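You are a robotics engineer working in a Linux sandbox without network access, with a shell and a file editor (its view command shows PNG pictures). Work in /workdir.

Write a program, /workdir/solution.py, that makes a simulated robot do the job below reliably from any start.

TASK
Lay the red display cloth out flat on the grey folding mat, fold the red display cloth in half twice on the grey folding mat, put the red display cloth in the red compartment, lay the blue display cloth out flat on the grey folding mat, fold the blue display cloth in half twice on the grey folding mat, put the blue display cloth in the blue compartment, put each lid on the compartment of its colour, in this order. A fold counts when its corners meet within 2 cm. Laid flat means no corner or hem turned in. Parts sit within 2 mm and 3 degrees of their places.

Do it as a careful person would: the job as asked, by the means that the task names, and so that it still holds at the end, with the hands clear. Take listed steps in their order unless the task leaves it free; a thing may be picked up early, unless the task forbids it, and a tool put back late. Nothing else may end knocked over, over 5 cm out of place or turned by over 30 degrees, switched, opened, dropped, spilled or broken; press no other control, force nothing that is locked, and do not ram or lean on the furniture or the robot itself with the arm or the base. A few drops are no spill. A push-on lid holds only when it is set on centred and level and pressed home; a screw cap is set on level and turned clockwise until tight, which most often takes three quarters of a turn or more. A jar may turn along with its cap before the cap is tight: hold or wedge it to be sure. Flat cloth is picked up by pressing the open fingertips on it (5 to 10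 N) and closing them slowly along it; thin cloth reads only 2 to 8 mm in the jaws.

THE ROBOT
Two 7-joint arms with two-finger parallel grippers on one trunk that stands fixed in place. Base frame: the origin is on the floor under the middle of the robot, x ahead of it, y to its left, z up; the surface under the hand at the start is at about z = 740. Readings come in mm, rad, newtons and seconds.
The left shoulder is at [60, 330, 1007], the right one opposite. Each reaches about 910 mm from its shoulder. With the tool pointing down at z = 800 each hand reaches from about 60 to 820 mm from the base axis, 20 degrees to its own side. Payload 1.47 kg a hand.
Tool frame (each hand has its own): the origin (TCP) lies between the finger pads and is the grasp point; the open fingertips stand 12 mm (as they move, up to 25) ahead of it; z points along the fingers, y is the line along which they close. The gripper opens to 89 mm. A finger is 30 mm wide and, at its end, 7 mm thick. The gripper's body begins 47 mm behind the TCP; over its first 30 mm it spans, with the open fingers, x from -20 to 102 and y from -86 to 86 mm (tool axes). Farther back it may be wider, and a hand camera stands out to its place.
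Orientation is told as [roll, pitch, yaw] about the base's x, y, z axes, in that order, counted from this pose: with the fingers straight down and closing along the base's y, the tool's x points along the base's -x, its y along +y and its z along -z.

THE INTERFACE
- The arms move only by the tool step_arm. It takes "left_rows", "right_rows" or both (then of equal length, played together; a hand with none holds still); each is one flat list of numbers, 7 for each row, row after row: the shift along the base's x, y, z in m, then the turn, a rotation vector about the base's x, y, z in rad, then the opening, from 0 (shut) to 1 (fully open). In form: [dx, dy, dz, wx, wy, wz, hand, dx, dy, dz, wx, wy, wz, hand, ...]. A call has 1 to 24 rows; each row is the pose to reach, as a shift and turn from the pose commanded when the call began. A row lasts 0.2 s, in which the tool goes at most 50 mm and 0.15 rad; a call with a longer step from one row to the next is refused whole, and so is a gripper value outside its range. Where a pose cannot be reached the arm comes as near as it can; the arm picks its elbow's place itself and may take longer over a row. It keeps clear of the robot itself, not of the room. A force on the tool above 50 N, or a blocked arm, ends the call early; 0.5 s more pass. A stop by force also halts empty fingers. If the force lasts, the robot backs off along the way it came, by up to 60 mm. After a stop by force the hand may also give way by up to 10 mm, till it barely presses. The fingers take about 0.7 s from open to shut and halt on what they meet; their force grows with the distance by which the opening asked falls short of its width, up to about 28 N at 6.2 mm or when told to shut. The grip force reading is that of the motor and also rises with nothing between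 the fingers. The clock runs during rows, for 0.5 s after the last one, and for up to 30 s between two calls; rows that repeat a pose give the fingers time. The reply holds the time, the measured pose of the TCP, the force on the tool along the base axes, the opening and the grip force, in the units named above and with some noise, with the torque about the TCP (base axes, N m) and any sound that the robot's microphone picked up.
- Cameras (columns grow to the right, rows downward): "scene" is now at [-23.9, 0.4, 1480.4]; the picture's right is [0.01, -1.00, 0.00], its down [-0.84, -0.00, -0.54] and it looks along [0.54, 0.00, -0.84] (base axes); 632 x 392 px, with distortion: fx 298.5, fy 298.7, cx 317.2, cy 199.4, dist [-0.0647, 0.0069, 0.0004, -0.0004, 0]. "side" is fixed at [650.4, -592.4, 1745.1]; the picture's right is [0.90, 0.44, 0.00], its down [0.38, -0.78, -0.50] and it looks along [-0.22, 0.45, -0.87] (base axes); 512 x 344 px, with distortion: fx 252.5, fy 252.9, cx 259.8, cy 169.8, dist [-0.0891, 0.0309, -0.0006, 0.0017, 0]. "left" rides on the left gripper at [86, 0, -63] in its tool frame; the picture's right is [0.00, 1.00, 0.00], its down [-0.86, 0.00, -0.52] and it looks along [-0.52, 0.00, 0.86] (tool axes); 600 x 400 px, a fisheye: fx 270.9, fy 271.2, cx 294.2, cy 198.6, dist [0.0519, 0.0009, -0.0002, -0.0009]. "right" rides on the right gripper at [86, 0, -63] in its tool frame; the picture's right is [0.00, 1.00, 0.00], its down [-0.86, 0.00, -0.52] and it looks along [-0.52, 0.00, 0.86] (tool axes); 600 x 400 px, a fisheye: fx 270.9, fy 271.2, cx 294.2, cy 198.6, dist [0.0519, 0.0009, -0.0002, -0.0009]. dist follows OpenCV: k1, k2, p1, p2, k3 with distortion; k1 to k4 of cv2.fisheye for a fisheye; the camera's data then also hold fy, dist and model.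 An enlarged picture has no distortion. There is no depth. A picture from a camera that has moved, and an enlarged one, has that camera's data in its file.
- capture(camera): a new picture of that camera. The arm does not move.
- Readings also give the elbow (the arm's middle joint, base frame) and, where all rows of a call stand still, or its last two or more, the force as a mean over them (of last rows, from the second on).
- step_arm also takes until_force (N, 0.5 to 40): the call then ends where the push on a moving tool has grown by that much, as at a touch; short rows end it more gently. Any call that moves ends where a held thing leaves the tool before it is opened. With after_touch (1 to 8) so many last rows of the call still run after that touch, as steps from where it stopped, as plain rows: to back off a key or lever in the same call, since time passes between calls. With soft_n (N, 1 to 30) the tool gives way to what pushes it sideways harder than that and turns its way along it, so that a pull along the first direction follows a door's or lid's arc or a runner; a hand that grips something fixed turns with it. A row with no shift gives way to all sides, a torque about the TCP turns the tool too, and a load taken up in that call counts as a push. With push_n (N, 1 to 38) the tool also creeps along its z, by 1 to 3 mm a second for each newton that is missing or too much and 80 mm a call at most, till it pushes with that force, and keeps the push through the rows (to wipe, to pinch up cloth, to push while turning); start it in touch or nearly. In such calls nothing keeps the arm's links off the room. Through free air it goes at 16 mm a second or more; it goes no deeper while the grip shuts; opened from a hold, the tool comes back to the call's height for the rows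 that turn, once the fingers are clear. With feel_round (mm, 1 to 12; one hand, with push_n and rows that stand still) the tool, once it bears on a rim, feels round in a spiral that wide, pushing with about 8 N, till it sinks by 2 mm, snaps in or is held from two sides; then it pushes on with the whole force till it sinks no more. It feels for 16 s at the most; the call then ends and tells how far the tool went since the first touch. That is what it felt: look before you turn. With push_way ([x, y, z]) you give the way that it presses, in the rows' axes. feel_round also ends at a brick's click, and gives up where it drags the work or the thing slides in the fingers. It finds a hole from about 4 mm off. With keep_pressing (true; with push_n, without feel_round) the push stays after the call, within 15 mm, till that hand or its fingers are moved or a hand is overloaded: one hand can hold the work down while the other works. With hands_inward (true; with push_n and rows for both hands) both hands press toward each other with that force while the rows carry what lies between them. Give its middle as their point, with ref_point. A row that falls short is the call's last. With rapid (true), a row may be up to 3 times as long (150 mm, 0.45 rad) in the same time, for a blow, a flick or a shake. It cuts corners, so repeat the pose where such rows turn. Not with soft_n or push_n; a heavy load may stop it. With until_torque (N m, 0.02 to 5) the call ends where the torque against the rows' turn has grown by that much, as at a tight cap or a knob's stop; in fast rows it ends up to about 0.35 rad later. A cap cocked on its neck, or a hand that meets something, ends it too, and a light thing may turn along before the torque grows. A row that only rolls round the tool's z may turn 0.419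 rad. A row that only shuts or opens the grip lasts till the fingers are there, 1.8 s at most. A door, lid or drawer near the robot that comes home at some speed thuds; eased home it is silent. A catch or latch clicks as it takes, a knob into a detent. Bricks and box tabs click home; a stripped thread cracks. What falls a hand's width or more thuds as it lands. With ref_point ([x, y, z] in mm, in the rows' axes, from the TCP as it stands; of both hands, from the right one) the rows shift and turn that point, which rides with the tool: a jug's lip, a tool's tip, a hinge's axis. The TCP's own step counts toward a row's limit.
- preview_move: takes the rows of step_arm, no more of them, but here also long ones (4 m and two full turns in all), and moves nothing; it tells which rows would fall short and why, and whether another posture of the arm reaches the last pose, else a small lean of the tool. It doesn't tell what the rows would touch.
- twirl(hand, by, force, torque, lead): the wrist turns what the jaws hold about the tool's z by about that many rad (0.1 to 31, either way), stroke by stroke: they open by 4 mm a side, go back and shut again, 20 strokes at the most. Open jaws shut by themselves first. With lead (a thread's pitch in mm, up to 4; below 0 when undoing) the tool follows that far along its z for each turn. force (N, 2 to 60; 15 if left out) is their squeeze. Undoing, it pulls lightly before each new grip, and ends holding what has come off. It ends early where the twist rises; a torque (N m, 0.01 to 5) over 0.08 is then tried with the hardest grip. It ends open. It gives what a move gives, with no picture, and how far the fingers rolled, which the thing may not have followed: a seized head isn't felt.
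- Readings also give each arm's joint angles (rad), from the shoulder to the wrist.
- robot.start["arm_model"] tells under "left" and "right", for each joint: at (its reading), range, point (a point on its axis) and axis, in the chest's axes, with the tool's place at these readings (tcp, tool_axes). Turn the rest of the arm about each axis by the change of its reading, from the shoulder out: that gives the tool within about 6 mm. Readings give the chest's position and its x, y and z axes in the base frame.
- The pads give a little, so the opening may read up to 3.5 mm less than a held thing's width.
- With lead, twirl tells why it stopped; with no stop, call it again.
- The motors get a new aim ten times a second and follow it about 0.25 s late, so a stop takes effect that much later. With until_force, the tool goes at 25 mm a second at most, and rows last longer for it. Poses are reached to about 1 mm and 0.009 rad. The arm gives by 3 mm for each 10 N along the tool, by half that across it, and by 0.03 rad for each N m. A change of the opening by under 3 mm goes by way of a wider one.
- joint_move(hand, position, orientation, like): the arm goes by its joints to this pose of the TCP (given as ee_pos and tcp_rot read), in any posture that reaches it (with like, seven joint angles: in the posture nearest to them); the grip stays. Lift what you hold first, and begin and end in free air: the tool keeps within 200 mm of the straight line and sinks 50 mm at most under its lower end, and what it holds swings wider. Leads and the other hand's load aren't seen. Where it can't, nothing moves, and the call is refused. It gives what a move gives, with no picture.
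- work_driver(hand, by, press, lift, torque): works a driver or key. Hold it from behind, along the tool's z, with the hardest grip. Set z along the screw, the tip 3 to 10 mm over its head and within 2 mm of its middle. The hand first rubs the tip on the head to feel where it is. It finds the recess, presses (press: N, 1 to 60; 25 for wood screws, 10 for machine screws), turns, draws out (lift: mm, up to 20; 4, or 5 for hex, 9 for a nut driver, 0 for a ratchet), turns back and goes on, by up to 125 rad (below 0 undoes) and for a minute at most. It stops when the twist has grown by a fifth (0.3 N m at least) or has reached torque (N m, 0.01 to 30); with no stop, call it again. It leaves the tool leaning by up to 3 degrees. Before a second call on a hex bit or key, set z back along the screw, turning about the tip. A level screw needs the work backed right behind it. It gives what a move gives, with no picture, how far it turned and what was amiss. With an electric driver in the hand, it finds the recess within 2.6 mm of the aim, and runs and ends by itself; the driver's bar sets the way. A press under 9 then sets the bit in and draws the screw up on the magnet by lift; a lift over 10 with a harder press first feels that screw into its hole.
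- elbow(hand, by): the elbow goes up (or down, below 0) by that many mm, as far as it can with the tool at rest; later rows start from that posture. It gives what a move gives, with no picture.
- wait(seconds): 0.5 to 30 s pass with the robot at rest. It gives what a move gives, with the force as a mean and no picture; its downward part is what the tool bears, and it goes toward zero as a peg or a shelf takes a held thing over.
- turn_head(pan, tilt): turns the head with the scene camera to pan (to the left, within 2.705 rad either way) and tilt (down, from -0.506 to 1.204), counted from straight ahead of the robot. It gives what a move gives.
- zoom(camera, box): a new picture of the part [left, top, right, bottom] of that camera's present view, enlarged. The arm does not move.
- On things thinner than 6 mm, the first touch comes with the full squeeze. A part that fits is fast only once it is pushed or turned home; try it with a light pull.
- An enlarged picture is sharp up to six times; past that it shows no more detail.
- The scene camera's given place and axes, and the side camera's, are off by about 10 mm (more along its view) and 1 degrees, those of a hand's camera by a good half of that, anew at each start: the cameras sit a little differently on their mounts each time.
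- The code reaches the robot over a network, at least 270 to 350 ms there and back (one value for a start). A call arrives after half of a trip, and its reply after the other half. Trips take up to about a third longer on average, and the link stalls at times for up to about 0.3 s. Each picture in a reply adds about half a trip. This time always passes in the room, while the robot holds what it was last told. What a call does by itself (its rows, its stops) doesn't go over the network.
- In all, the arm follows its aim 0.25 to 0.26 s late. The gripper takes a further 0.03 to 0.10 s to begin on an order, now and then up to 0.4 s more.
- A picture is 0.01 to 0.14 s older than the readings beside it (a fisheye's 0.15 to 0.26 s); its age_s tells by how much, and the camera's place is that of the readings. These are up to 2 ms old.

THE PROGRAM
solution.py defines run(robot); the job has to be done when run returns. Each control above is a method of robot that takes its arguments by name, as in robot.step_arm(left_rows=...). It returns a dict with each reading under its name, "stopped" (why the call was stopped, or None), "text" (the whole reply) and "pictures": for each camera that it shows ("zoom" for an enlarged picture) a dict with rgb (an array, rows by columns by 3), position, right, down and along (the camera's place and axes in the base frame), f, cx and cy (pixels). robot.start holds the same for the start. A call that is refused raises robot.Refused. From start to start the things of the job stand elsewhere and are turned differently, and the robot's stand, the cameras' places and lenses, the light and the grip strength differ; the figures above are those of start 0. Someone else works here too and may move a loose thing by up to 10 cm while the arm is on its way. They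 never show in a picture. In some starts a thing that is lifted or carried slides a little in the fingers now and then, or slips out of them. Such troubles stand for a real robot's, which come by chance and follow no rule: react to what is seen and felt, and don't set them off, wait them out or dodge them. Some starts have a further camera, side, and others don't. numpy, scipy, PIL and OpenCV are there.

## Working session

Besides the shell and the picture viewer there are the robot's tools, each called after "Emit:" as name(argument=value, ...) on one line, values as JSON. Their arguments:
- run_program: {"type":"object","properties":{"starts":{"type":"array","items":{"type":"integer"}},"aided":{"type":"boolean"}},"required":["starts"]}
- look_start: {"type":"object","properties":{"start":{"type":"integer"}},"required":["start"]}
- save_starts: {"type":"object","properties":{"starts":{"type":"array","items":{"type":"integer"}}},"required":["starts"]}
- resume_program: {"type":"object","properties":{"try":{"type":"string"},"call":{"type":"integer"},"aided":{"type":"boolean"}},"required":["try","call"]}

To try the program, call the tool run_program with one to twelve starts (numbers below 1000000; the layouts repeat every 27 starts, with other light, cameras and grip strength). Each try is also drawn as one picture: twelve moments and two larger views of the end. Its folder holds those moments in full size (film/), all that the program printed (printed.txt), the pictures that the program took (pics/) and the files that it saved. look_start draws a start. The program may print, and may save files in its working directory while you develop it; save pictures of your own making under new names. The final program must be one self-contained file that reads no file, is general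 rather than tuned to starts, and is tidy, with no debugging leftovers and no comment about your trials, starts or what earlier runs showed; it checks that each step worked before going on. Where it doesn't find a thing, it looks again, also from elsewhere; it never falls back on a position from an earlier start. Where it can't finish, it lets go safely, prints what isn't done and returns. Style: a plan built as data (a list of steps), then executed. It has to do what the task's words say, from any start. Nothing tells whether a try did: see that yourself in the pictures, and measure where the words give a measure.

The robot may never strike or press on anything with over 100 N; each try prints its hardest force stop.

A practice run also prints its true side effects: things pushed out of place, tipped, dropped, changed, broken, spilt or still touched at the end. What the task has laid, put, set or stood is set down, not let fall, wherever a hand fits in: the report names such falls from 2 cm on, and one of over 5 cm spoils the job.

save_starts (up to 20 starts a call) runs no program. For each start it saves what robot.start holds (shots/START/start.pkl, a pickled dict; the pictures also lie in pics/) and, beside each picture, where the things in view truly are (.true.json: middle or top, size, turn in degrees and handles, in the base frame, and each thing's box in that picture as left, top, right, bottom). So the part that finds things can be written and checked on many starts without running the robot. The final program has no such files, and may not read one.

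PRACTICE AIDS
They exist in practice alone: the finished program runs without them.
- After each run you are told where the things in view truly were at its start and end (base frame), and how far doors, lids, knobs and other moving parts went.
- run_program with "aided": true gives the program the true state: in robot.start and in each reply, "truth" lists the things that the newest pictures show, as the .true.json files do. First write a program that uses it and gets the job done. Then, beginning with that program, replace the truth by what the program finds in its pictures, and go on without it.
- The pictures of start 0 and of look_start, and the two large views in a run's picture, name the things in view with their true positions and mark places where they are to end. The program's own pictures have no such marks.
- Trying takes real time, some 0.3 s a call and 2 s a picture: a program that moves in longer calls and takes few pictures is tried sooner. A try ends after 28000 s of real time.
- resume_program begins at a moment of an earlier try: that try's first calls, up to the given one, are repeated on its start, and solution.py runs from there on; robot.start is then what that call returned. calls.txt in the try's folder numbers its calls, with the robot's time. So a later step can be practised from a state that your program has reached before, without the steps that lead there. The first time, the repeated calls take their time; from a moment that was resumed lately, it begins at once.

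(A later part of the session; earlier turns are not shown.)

View /workdir/pics/m.png

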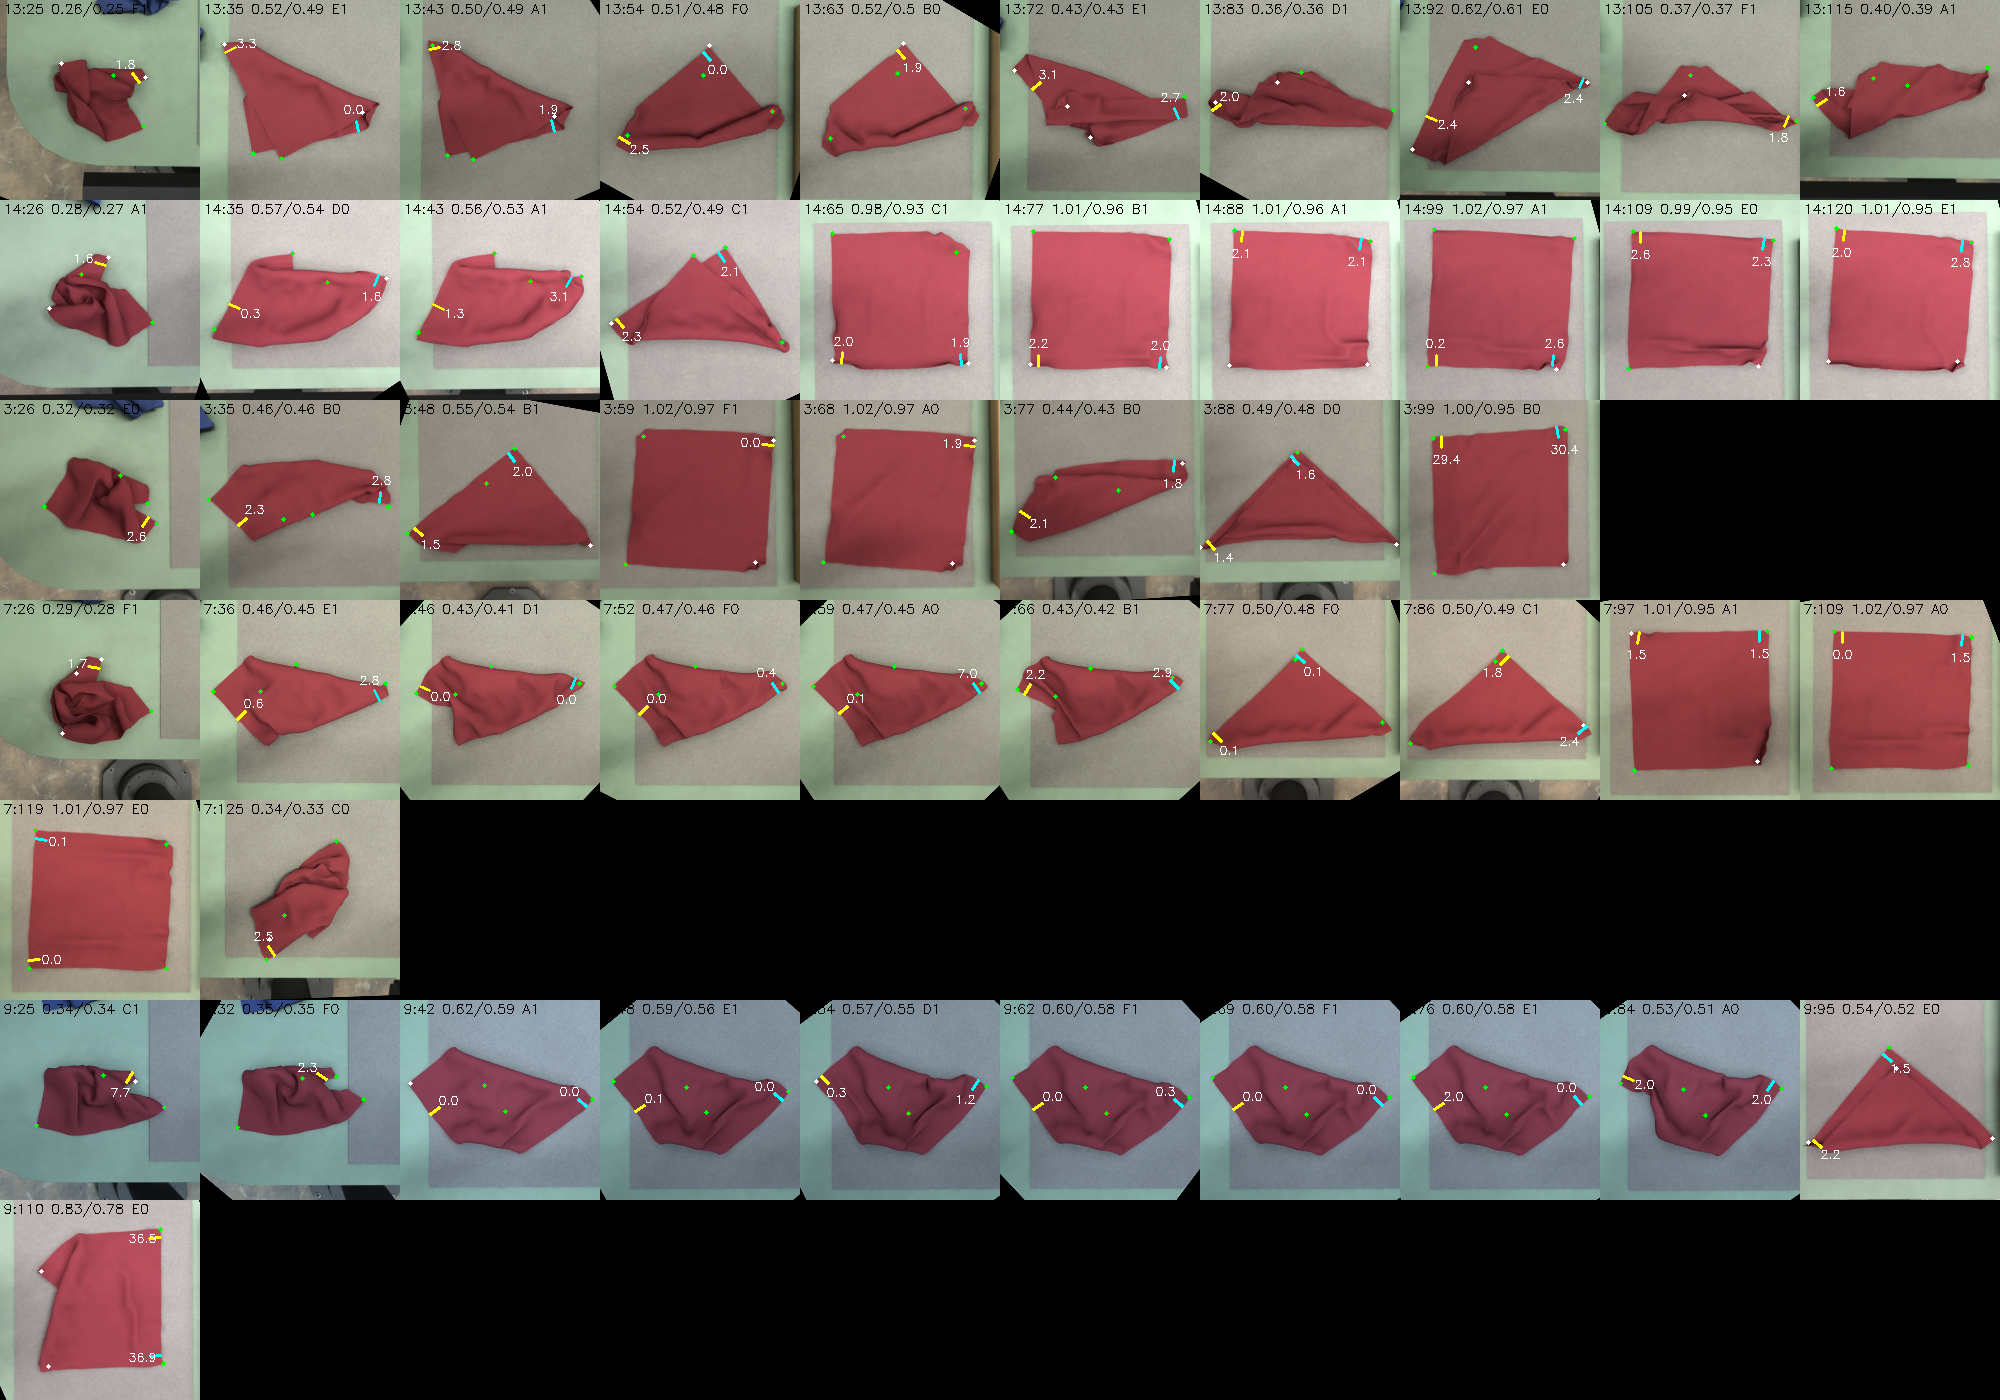

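```bash
cd /workdir; PACK=1 FIT=1 python3 dev/looks.py 380 5 runs/008_start14:60-125 runs/008_start3:55-60 runs/008_start3:99-99 runs/008_start7:95-110; grep -h 'CLOTH' runs/008_start{14,3,7}/log.txt | grep -E 'spread (1\.|0\.9)' | cut -c14-200 | uniq | head -20
```

```text
spread 0.98 sides [211. 255. 238. 251.] flat False TRUE 0.93 758.0 [[619, 18, 745], [585, -212, 743], [379, -234, 754], [385, 17, 756]]
spread 1.01 sides [239. 250. 249. 254.] flat True TRUE 0.96 754.0 [[628, 11, 745], [613, -240, 743], [375, -235, 751], [381, 17, 753]]
spread 1.01 sides [230. 251. 251. 259.] flat False TRUE 0.96 756.0 [[625, 9, 745], [604, -242, 743], [376, -237, 753], [375, 19, 752]]
spread 1.02 sides [243. 257. 250. 243.] flat True TRUE 0.97 756.0 [[368, 11, 743], [362, -229, 753], [604, -261, 743], [620, -3, 743]]
spread 1.00 sides [232. 258. 251. 242.] flat False TRUE 0.95 757.0 [[367, 7, 743], [371, -234, 749], [604, -261, 743], [620, -3, 743]]
spread 1.01 sides [230. 250. 249. 251.] flat False TRUE 0.95 761.0 [[611, 1, 744], [584, -248, 745], [365, -223, 761], [365, 16, 755]]
spread 0.98 sides [235. 252. 239. 245.] flat False TRUE 0.93 757.0 [[371, 11, 747], [378, -229, 755], [614, -238, 743], [611, 13, 743]]
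spread 0.99 sides [240. 250. 244. 243.] flat True TRUE 0.93 757.0 [[369, 11, 747], [377, -230, 754], [615, -240, 743], [613, 10, 743]]
spread 0.99 sides [237. 251. 248. 248.] flat True TRUE 0.93 756.0 [[367, 10, 748], [381, -231, 755], [616, -241, 743], [617, 10, 743]]
spread 1.02 sides [235. 253. 236. 254.] flat False TRUE 0.97 755.0 [[484, 148, 743], [487, -93, 753], [712, -125, 754], [720, 114, 743]]
spread 1.02 sides [236. 255. 234. 251.] flat False TRUE 0.97 755.0 [[488, 145, 743], [487, -93, 753], [714, -134, 753], [721, 109, 743]]
spread 1.00 sides [251. 243. 249. 240.] flat True TRUE 0.95 754.0 [[488, 154, 744], [737, 156, 743], [754, -87, 743], [505, -84, 754]]
spread 1.00 sides [252. 243. 249. 240.] flat True TRUE 0.95 754.0 [[488, 154, 744], [737, 156, 743], [754, -87, 743], [505, -84, 754]]
spread 1.00 sides [252. 243. 248. 241.] flat True TRUE 0.95 754.0 [[488, 154, 744], [737, 156, 743], [754, -87, 743], [505, -84, 754]]
spread 1.00 sides [250. 245. 248. 239.] flat True TRUE 0.95 754.0 [[488, 154, 744], [737, 157, 743], [753, -90, 743], [505, -84, 754]]
spread 1.01 sides [249. 247. 251. 246.] flat True TRUE 0.96 755.0 [[498, 150, 745], [748, 124, 743], [734, -125, 743], [489, -95, 755]]
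spread 1.01 sides [250. 248. 248. 245.] flat True TRUE 0.95 752.0 [[498, 148, 746], [745, 123, 743], [734, -125, 743], [487, -96, 752]]
spread 1.04 sides [242. 246. 254. 251.] flat True TRUE 0.98 761.0 [[491, 155, 746], [742, 113, 743], [710, -133, 741], [476, -83, 761]]
spread 1.03 sides [242. 246. 254. 251.] flat True TRUE 0.98 761.0 [[491, 155, 746], [742, 113, 743], [710, -133, 741], [476, -83, 761]]
spread 1.01 sides [245. 253. 254. 233.] flat False TRUE 0.95 769.0 [[435, 106, 743], [452, -120, 769], [692, -140, 743], [689, 113, 749]]
```

View /workdir/pics/m.png

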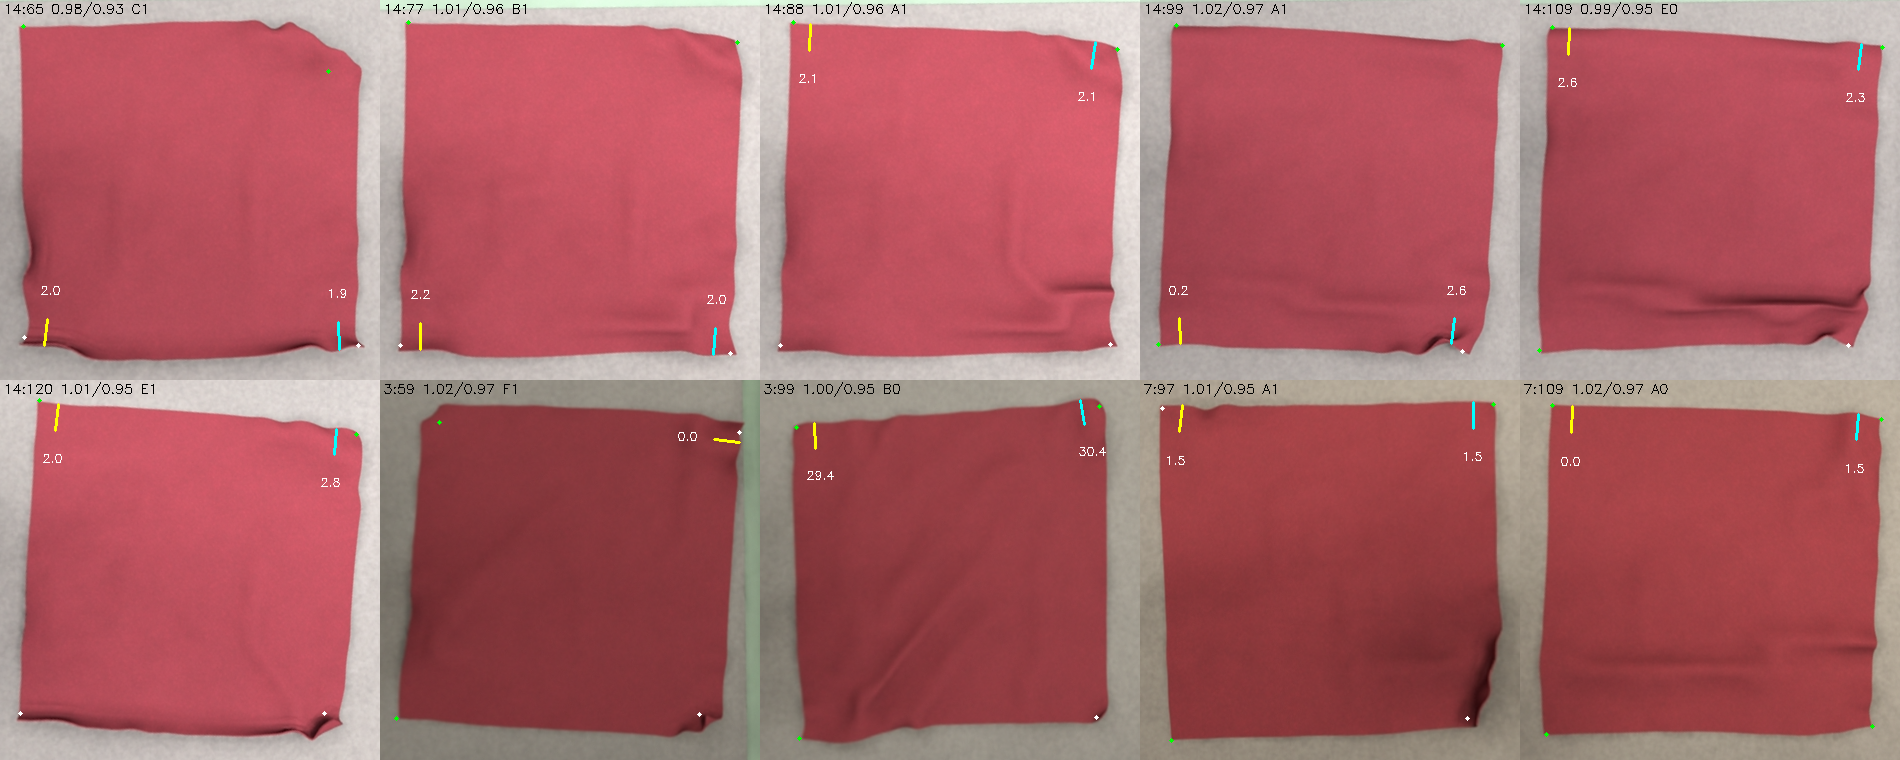

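```bash
cd /workdir; cat dev/vision.py
```

```text
# ---------------------------------------------------------------- seeing

class Spot:
    """A place on the table with a direction."""

    def __init__(self, x, y, yaw):
        self.xy, self.yaw = np.array([x, y], float), float(yaw)
        self.axes = np.array([towards(yaw), across(towards(yaw))])

    def at(self, local):
        return self.xy + np.asarray(local, float) @ self.axes

    def local(self, xy):
        return (xy - self.xy) @ self.axes.T

    def numbers(self):
        return np.array([*self.xy, self.yaw])


def ring(xy, radius, z=TABLE_Z):
    return np.array([[*(xy + radius * towards(angle)), z] for angle in np.arange(12) * np.pi / 6])


def lifted(xy, z):
    xy = np.asarray(xy, float)
    return np.concatenate([xy, np.broadcast_to(z, xy.shape[:-1])[..., None]], axis=-1)


class View:
    """A picture with its camera. mount corrects the camera's place (a shift and a turn), gains its colour cast."""

    def __init__(self, picture, mount=np.zeros(6), gains=np.ones(3)):
        self.picture, self.gains = picture, gains
        axes = np.array([picture["right"], picture["down"], picture["along"]])
        self.position = picture["position"] + mount[:3] @ axes
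        self.axes = Rotation.from_rotvec(mount[3:]).as_matrix() @ axes
        self.focal = np.array([picture["f"], picture.get("fy", picture["f"])])
        self.centre = np.array([picture["cx"], picture["cy"]])
        self.fisheye = picture.get("model") == "fisheye"
        self.distortion = np.array(picture.get("dist", np.zeros(5)), float)

    def pixels(self, points):
        seen = (points - self.position) @ self.axes.T
        flat = seen[..., :2] / np.maximum(seen[..., 2:], 1.0)
        radius = np.linalg.norm(flat, axis=-1, keepdims=True) + 1e-9
        if self.fisheye:
            angle = np.arctan(radius)
            bent = flat / radius * angle * np.polyval([*self.distortion[::-1], 1], angle ** 2)
        else:
            k1, k2, p1, p2, k3 = self.distortion
            square = np.minimum(radius, 1.6) ** 2
            bent = flat * (np.polyval([k3, k2, k1, 1], square) + 2 * flat @ [[p2], [p1]]) + square * [p2, p1]
        return bent * self.focal + self.centre

    def colours(self, points):
        """The colours seen at a grid of points; black outside the picture."""
        pixels = np.clip(self.pixels(points), -9, 9999).astype(np.float32)
        return Colours(cv2.remap(self.picture["rgb"].astype(np.float32), pixels, None, cv2.INTER_LINEAR) * self.gains)

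    def relative_to(self, middle, turn):
        """The same view, told in the frame of a thing that stands at the middle with that turn."""
        view = copy(self)
        view.position, view.axes = turn.inv().apply(self.position - middle), turn.inv().apply(self.axes)
        return view

    def rays(self, points):
        return (points - self.position) @ self.axes.T

    def hits(self, rays, z):
        """Where rays given in the camera's axes meet the level z."""
        ways = rays @ self.axes
        return self.position[:2] + ways[:, :2] * ((z - self.position[2]) / ways[:, 2])[:, None]


class Colours:
    """Colour ratios, which hardly depend on the light, and the materials they stand for."""

    def __init__(self, rgb):
        red, green, blue = np.moveaxis(np.log(rgb + 4), -1, 0)
        self.rgb = rgb
        self.lit = rgb.max(axis=-1) > 28
        self.greenness = green - (red + blue) / 2
        self.warmth = red - green
        self.tint = {"red": red - green, "blue": blue - red}
        self.shows = {"red": self.lit & (red - green > 0.36) & (blue - green > -0.08),
                      "blue": self.lit & (blue - red > 0.32) & (blue - green > 0.16)}
        self.wood = self.lit & (red - green > -0.06) & (blue - green < -0.05) & (red - blue > 0.06)
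        self.table = self.lit & (self.greenness > 0.07) & (red - green < -0.02) & (blue - green < 0.0)
        self.grey = self.lit & ~self.table & (np.abs(red - green) < 0.17) & (np.abs(blue - green) < 0.17)


class TopView:
    """A view redrawn from straight above, true to scale at the level z."""

    def __init__(self, view, middle, half, z, grain):
        steps = np.arange(-half, half, grain)
        self.grain = grain
        self.xy = np.stack(np.meshgrid(middle[0] + steps, middle[1] + steps), axis=-1)
        self.colours = view.colours(lifted(self.xy, z))

    def disc(self, radius):
        return cv2.getStructuringElement(cv2.MORPH_ELLIPSE, (2 * max(round(radius / self.grain), 1) + 1,) * 2)

    def patches(self, colour, least_area=4000):
        """The patches of a colour, each as its outline and the mask of a band round it."""
        mask = cv2.medianBlur(self.colours.shows[colour].astype(np.uint8), 3)
        for contour in cv2.findContours(mask, cv2.RETR_EXTERNAL, cv2.CHAIN_APPROX_NONE)[0]:
            if cv2.contourArea(contour) * self.grain ** 2 >= least_area:
                filled = cv2.drawContours(np.zeros_like(mask), [contour], 0, 1, cv2.FILLED)
                band = cv2.dilate(filled, self.disc(10)) > cv2.dilate(filled, self.disc(3))
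                yield self.xy[contour[::-1, 0, 1], contour[::-1, 0, 0]], band


def enclosing(outline):
    """The smallest rectangle round the points: its spot and its sides."""
    middle, sides, degrees = cv2.minAreaRect(outline.astype(np.float32))
    return Spot(*middle, np.radians(degrees)), np.array(sides)


class Edges:
    """Points measured on the outline of an upright block that is expected at a spot."""

    def __init__(self, view, spot, block, reach):
        self.view = view
        offsets = np.linspace(-reach - 3, reach + 3, int(4 * reach) + 13)
        found, self.tried = [], 0
        for normal, out, places in block.sides():
            z = block.foot if spot.local(view.position[:2]) @ normal > out else block.top
            grid = ((places[:, None] + np.arange(-4, 5))[..., None, None] * across(normal)
                    + (out + offsets)[:, None] * normal)
            colours = view.colours(lifted(spot.at(grid), z).reshape(-1, len(offsets), 3))
            profiles = block.outward_rise(colours).reshape(grid.shape[:3]).mean(axis=1)
            slopes = gaussian_filter1d(profiles, 2.5, axis=1, order=1, mode="nearest")
            lit = colours.lit.reshape(grid.shape[:3]).all(axis=1)
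            self.tried += len(places)
            for place, profile, slope, visible in zip(places, profiles, slopes, lit):
                k = 6 + np.argmax(slope[6:-6])
                bend = 2 * slope[k] - slope[k - 1] - slope[k + 1]
                if visible[k - 6:k + 7].all() and profile[k + 6] - profile[k - 6] > block.contrast and bend > 0:
                    offset = offsets[k] + 0.25 * np.clip((slope[k + 1] - slope[k - 1]) / bend, -2, 2)
                    point = lifted(spot.at(place * across(normal) + (out + offset) * normal), z)
                    found.append([*view.rays(point), z, *normal, out])
        found = np.reshape(found, (-1, 7))
        self.rays, self.z, self.normals, self.distances = found[:, :3], found[:, 3], found[:, 4:6], found[:, 6]

    def misses(self, spot, view=None):
        """How far outside the outline each point lies if the block stands at the spot."""
        points = spot.local((view or self.view).hits(self.rays, self.z))
        return (points * self.normals).sum(axis=1) - self.distances


class Block:
    """An upright rectangular thing, and the colour measure that rises on crossing its outline outward."""

    def __init__(self, size, foot, top, outward_rise, contrast):
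        self.size, self.foot, self.top = np.array(size, float), foot, top
        self.outward_rise, self.contrast = outward_rise, contrast

    def sides(self):
        for normal in np.array([[1.0, 0], [0, 1], [-1, 0], [0, -1]]):
            half = abs(across(normal) @ self.size) / 2 - 12
            yield normal, abs(normal @ self.size) / 2, np.linspace(-half, half, int(half / 5))

    def fit(self, view, spot, reaches=(20, 8, 3)):
        """The spot that suits the view best, and the share of the outline that is seen there."""
        for reach in reaches:
            edges = Edges(view, spot, self, reach)
            if len(edges.z) < 12:
                return spot, 0.0
            first = np.array([*spot.numbers(), 0.0])
            best = least_squares(lambda v: np.r_[edges.misses(Spot(*v[:3])) - v[3], (v - first) * [.01, .01, 1, .5]],
                                 first, loss="cauchy", f_scale=reach / 5, x_scale=[1, 1, 0.01, 1]).x
            spot = Spot(*best[:3])
        return spot, np.sum(np.abs(edges.misses(spot) - np.clip(best[3], -1.5, 1.5)) < 1.5) / edges.tried


MAT = Block(MAT_SIZE, MAT_Z, MAT_Z, lambda colours: colours.greenness.clip(-0.05, 0.25), 0.04)
BOX = Block(BOX_SIZE, TABLE_Z, BOX_TOP, lambda colours: -colours.warmth.clip(-0.25, 0.3), 0.08)


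def lid_inlay(colour):
    return Block((INLAY_SIDE, INLAY_SIDE), 0, 0, lambda colours: -colours.tint[colour], 0.3)


def find_mat(view):
    """The grey rectangle that has green table all round it."""
    top = TopView(view, (600, 0), 700, MAT_Z, 5)
    table = top.colours.table.astype(np.float32)
    grey = top.colours.grey.astype(np.float32)
    cells = np.stack(np.meshgrid(*[np.arange(-300, 301, top.grain)] * 2), axis=-1)
    options = []
    for yaw in np.radians(np.arange(-42, 43, 6)):
        beyond = (np.abs(Spot(0, 0, yaw).local(cells)) - MAT.size / 2).max(axis=-1)
        inside, border = ((beyond > -40) & (beyond < 0)).astype(np.float32), ((beyond > 0) & (beyond < 25)).astype(np.float32)
        score = cv2.filter2D(grey, -1, inside / inside.sum()) * cv2.filter2D(table, -1, border / border.sum())
        options.append((score.max(), *top.xy.reshape(-1, 2)[score.argmax()], yaw))
    spot, seen = MAT.fit(view, Spot(*max(options)[1:]), (25, 12))
    return spot if max(options)[0] > 0.3 else None


def framed_squares(top, colour):
    """The spots of the patches that have wood round them: lids and compartments."""
    for outline, band in top.patches(colour):
        spot, sides = enclosing(outline)
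        if top.colours.wood[band].mean() > 0.35 and 70 < sides.min() and sides.max() < 230:
            yield spot


def find_box(view, near):
    top = TopView(view, near, 520, BOX_FLOOR + 15, 2)
    options = []
    for red, blue in product(*(framed_squares(top, colour) for colour in COLOURS)):
        if abs(np.linalg.norm(blue.xy - red.xy) - BOX_SIZE[0] / 2) < 40:
            options.append(BOX.fit(view, Spot(*(red.xy + blue.xy) / 2, heading(blue.xy - red.xy)), (28, 14, 7, 3)))
    return max(options, key=lambda option: option[1], default=(None, 0.0))


class Lid:
    """A lid in space: the middle of its top and its turn."""

    def __init__(self, colour, middle, turn, seen=0.0):
        self.colour, self.middle, self.turn, self.seen = colour, middle, turn, seen
        self.xy, self.z, self.yaw = middle[:2], middle[2], heading(turn.apply([1, 0, 0]))
        self.tilt = np.arccos(min(turn.apply([0, 0, 1])[2], 1.0))

    @staticmethod
    def level(colour, spot, z):
        return Lid(colour, lifted(spot.xy, z), Rotation.from_euler("z", spot.yaw))

    def moved(self, shift, turn):
        return Lid(self.colour, self.middle + shift, turn * self.turn, self.seen)

    def fit(self, view, reaches=(12, 7, 4, 3)):
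        """The lid as the view shows it, going by the edge of its coloured inlay."""
        lid, origin = self, Spot(0, 0, 0)

        def misses(change):
            return edges.misses(origin, view.relative_to(lid.middle + change[:3], Rotation.from_rotvec(change[3:]) * lid.turn))

        for reach in reaches:
            edges = Edges(view.relative_to(lid.middle, lid.turn), origin, lid_inlay(self.colour), reach)
            if len(edges.z) < 12:
                return Lid(self.colour, self.middle, self.turn)
            spread = np.repeat([30.0, 0.3], 3)
            change = least_squares(lambda v: np.r_[misses(v), v / spread], np.zeros(6),
                                   loss="cauchy", f_scale=reach / 5, x_scale=spread, max_nfev=30).x
            seen = np.sum(np.abs(misses(change)) < 1.5) / edges.tried
            lid = Lid(self.colour, lid.middle + change[:3], Rotation.from_rotvec(change[3:]) * lid.turn, seen)
        return lid


def find_lid(view, colour, near, z):
    """The lid of that colour, which is told from a compartment by its knob, or None."""
    lids = []
    for spot in framed_squares(TopView(view, near, 450, z, 2), colour):
        lid = Lid.level(colour, spot, z).fit(view)
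        knob = view.colours(ring(lid.xy, 4, lid.z + 10)[None])
        if lid.seen > 0.5 and knob.shows[colour].mean() < 0.5:
            lids.append(lid)
    return max(lids, key=lambda lid: lid.seen, default=None)


def find_cloth(view, colour, near, half, grain):
    """The outline of the patch of that colour nearest to the place that lies on the table and has no wood round it."""
    top = TopView(view, near, half, MAT_Z + 1, grain)
    ground = top.colours.table | top.colours.grey
    outlines = [outline for outline, band in top.patches(colour)
                if top.colours.wood[band].mean() < 0.3 and ground[band].mean() > 0.45]
    return min(outlines, key=lambda outline: distance(outline.mean(axis=0), near), default=None)


class Eyes:
    """Takes pictures and knows how each camera really sits."""

    def __init__(self, robot, arms):
        self.robot, self.arms = robot, arms
        self.full = dict(robot.start["pictures"])
        self.mount = {camera: np.zeros(6) for camera in self.full}
        self.gains = {camera: np.ones(3) for camera in self.full}

    def look(self, camera, points=None):
        """A new view from the camera, enlarged round the points if any are given."""
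        if points is None:
            picture = self.full[camera] = self.robot.capture(camera=camera)["pictures"][camera]
        else:
            picture = self.robot.zoom(camera=camera, box=self.box_round(camera, points))["pictures"]["zoom"]
        return View(picture, self.mount[camera], self.gains[camera])

    def box_round(self, camera, points):
        picture = dict(self.full[camera])
        if camera in HANDS:
            tcp, turn = self.arms.tool_frame(camera)
            picture.update(zip(("right", "down", "along"), turn.apply(CAMERA_AXES)), position=tcp + turn.apply(CAMERA_AT))
        pixels = View(picture, self.mount[camera]).pixels(points)
        size = np.array(picture["rgb"].shape[1::-1])
        low = np.clip(pixels.min(axis=0), 0, size - 40)
        return [int(number) for number in (*low, *np.clip(pixels.max(axis=0), low + 40, size))]

    def calibrate(self, pictures, mat):
        """Fits the cameras' mounts and the mat's spot to (camera, picture) pairs. Returns the spot and each share seen."""
        cameras = sorted({camera for camera, _ in pictures})
        spread = np.concatenate([np.repeat([6.0, 0.01], 3) * (1 if camera in HANDS else 2) for camera in cameras])
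        numbers = np.concatenate([mat.numbers(), *(self.mount[camera] for camera in cameras)])

        def views(numbers):
            mounts = dict(zip(cameras, numbers[3:].reshape(-1, 6)))
            return [View(picture, mounts[camera]) for camera, picture in pictures]

        def misses(numbers, edges):
            return [seen.misses(Spot(*numbers[:3]), view) for seen, view in zip(edges, views(numbers))]

        for reaches in ((30, 18), (8,), (4,), (3,)):
            edges = [Edges(view, MAT.fit(view, Spot(*numbers[:3]), reaches)[0], MAT, reaches[-1]) for view in views(numbers)]
            numbers = least_squares(lambda v: np.concatenate([*misses(v, edges), 0.5 * v[3:] / spread]), numbers,
                                    loss="soft_l1", f_scale=reaches[-1] / 6, x_scale=np.r_[5, 5, 0.01, spread], max_nfev=40).x
        mat = Spot(*numbers[:3])
        self.mount.update(zip(cameras, numbers[3:].reshape(-1, 6)))
        for (camera, _), view in zip(pictures, views(numbers)):
            grey = np.median(TopView(view, mat.xy, 140, MAT_Z, 5).colours.rgb.reshape(-1, 3), axis=0) + 1
            self.gains[camera] = grey.mean() / grey
        return mat, [np.sum(np.abs(miss) < 1.5) / seen.tried for miss, seen in zip(misses(numbers, edges), edges)]
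```

```bash
cd /workdir; grep -h -B1 'Trying again: a move ended early: stopped' runs/008_start*/log.txt | grep '^#' | sed -E 's/\[[0-9.,-]+\] F/F/g; s/ j[0-9.,-]+//g' | cut -c1-190; sed -n '/^#54 /,/^#65 /p' runs/008_start14/log.txt | sed -E 's/ j[0-9.,-]+//g' | cut -c1-170
```

```text
#38 pinch<lay_flat  r177 t100.5 | L n2 F[0,0,0] w3.3 g10 | R n2 F[0,0,0] w0.0 g23 !! stopped in row 2 (right hand): the held thing left the tool; the commanded pose is now the measured one
#102 pinch<lay_flat  r540 t298.6 | L n2 F[0,0,0] w0.2 g22 | R n2 F[1,0,1] w2.6 g8 !! stopped in row 2 (left hand): the held thing left the tool; the commanded pose is now the measured one
#144 pinch<lay_flat  r748 t412.7 | L n2 F[1,1,1] w0.2 g22 | R n2 F[0,0,-1] w0.3 g21 !! stopped in row 2 (right hand): the held thing left the tool; the commanded pose is now the measured one
#56 pinch<lay_flat  r216 t151.2 | L n2 F[-1,0,0] w0.1 g23 | R n2 F[0,0,0] w0.1 g18 !! stopped in row 2 (left hand): the held thing left the tool; the commanded pose is now the measured one
#63 pinch<lay_flat  r246 t166.0 | L n15 F[0,0,1] w4.5 g0 | R n15 F[0,1,2] w1.8 g0 !! stopped in row 11 (left hand): the held thing left the tool; the commanded pose is now the measured one
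#45 pinch<lay_flat  r144 t103.6 | L n15 F[-1,0,0] w5.2 g1 | R n15 F[0,0,2] w7.5 g3 !! stopped in row 10 (right hand): the held thing left the tool; the commanded pose is now the measured one
#39 pinch<lay_flat  r155 t100.7 | L n2 F[0,1,-1] w0.0 g21 | R n2 F[0,-1,0] w0.0 g17 !! stopped in row 2 (right hand): the held thing left the tool; the commanded pose is now the measured one
#39 pinch<lay_flat  r134 t102.0 | L n2 F[0,0,0] w0.6 g0 | R n2 F[0,0,0] w2.8 g9 !! stopped in row 2 (left hand): the held thing left the tool; the commanded pose is now the measured one
#61 pinch<lay_flat  r265 t175.7 | L n15 F[0,0,1] w0.1 g23 | R n15 F[0,0,1] w7.0 g14 !! stopped in row 14 (left hand): the held thing left the tool; the commanded pose is now the measured one
#27 pinch<lay_flat  r66 t54.5 | L n15 F[-1,0,4] w7.7 g1 !! stopped in row 10 (left hand): the held thing left the tool; the commanded pose is now the measured one
#54 look_down<see_cloth zoom['right'] r202 t
   CLOTH red spread 0.52 sides [221. 239.  27. 318.] flat False TRUE 0.49 767.0 [[527, -71, 746], [366, -236, 743], [541, -131, 745], [401, 80, 751]]
   VARIANT C 1
#55 pinch<lay_flat  r205 t140.8 | L n9 [402.9,64.9,781.5] F[1,-1,0] w30.4 g0 | R n9 [524.6,-122.4,780.4] F[0,0,1] w29.8 g0
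#56 pinch<lay_flat  r241 t156.0 | L n15 [406.8,71.3,766.6] F[1,-3,2] w2.3 g15 | R n15 [532.0,-116.0,768.0] F[-1,0,5] w2.1 g8
#57 pinch<lay_flat  r245 t157.2 | L n2 [402.0,67.9,787.7] F[0,-1,0] w2.3 g15 | R n2 [526.2,-120.2,789.0] F[-1,0,0] w2.1 g8
#58 peek<lay_flat zoom['left'] r247 t
#59 peek<lay_flat zoom['right'] r249 t
#60 spread_out<lay_flat  r258 t161.1 | L n9 [478.8,0.1,1046.5] F[0,-1,0] w1.9 g14 | R n9 [484.4,-213.5,1046.9] F[0,1,0] w2.1 g8
#61 spread_out<lay_flat [2.5] r261 t162.7 | L n17 [479.1,7.1,1047.0] F[-1,-2,-1] w1.9 g14 | R n17 [484.1,-220.8,1048.3] F[1,3,1] w2.1 g8 !! stopped in row 4 (left hand): 
#62 spread_out<lay_flat  r273 t167.2 | L n18 [390.1,0.3,772.8] F[1,0,1] w1.9 g14 | R n18 [394.6,-220.6,771.0] F[0,0,1] w2.1 g8
#63 release<spread_out  r278 t169.4 | L n7 [375.1,-0.3,797.0] F[0,0,0] w48.3 g0 | R n7 [375.5,-221.9,798.5] F[0,0,-1] w47.8 g0
#64 look_down<see_cloth  r280 t172.1 | L n9 [466.5,291.8,965.6] F[0,0,0] w88.5 g0 | R n9 [448.7,-46.9,1065.6] F[1,0,0] w89.0 g0
#65 look_down<see_cloth zoom['right'] r281 t
```

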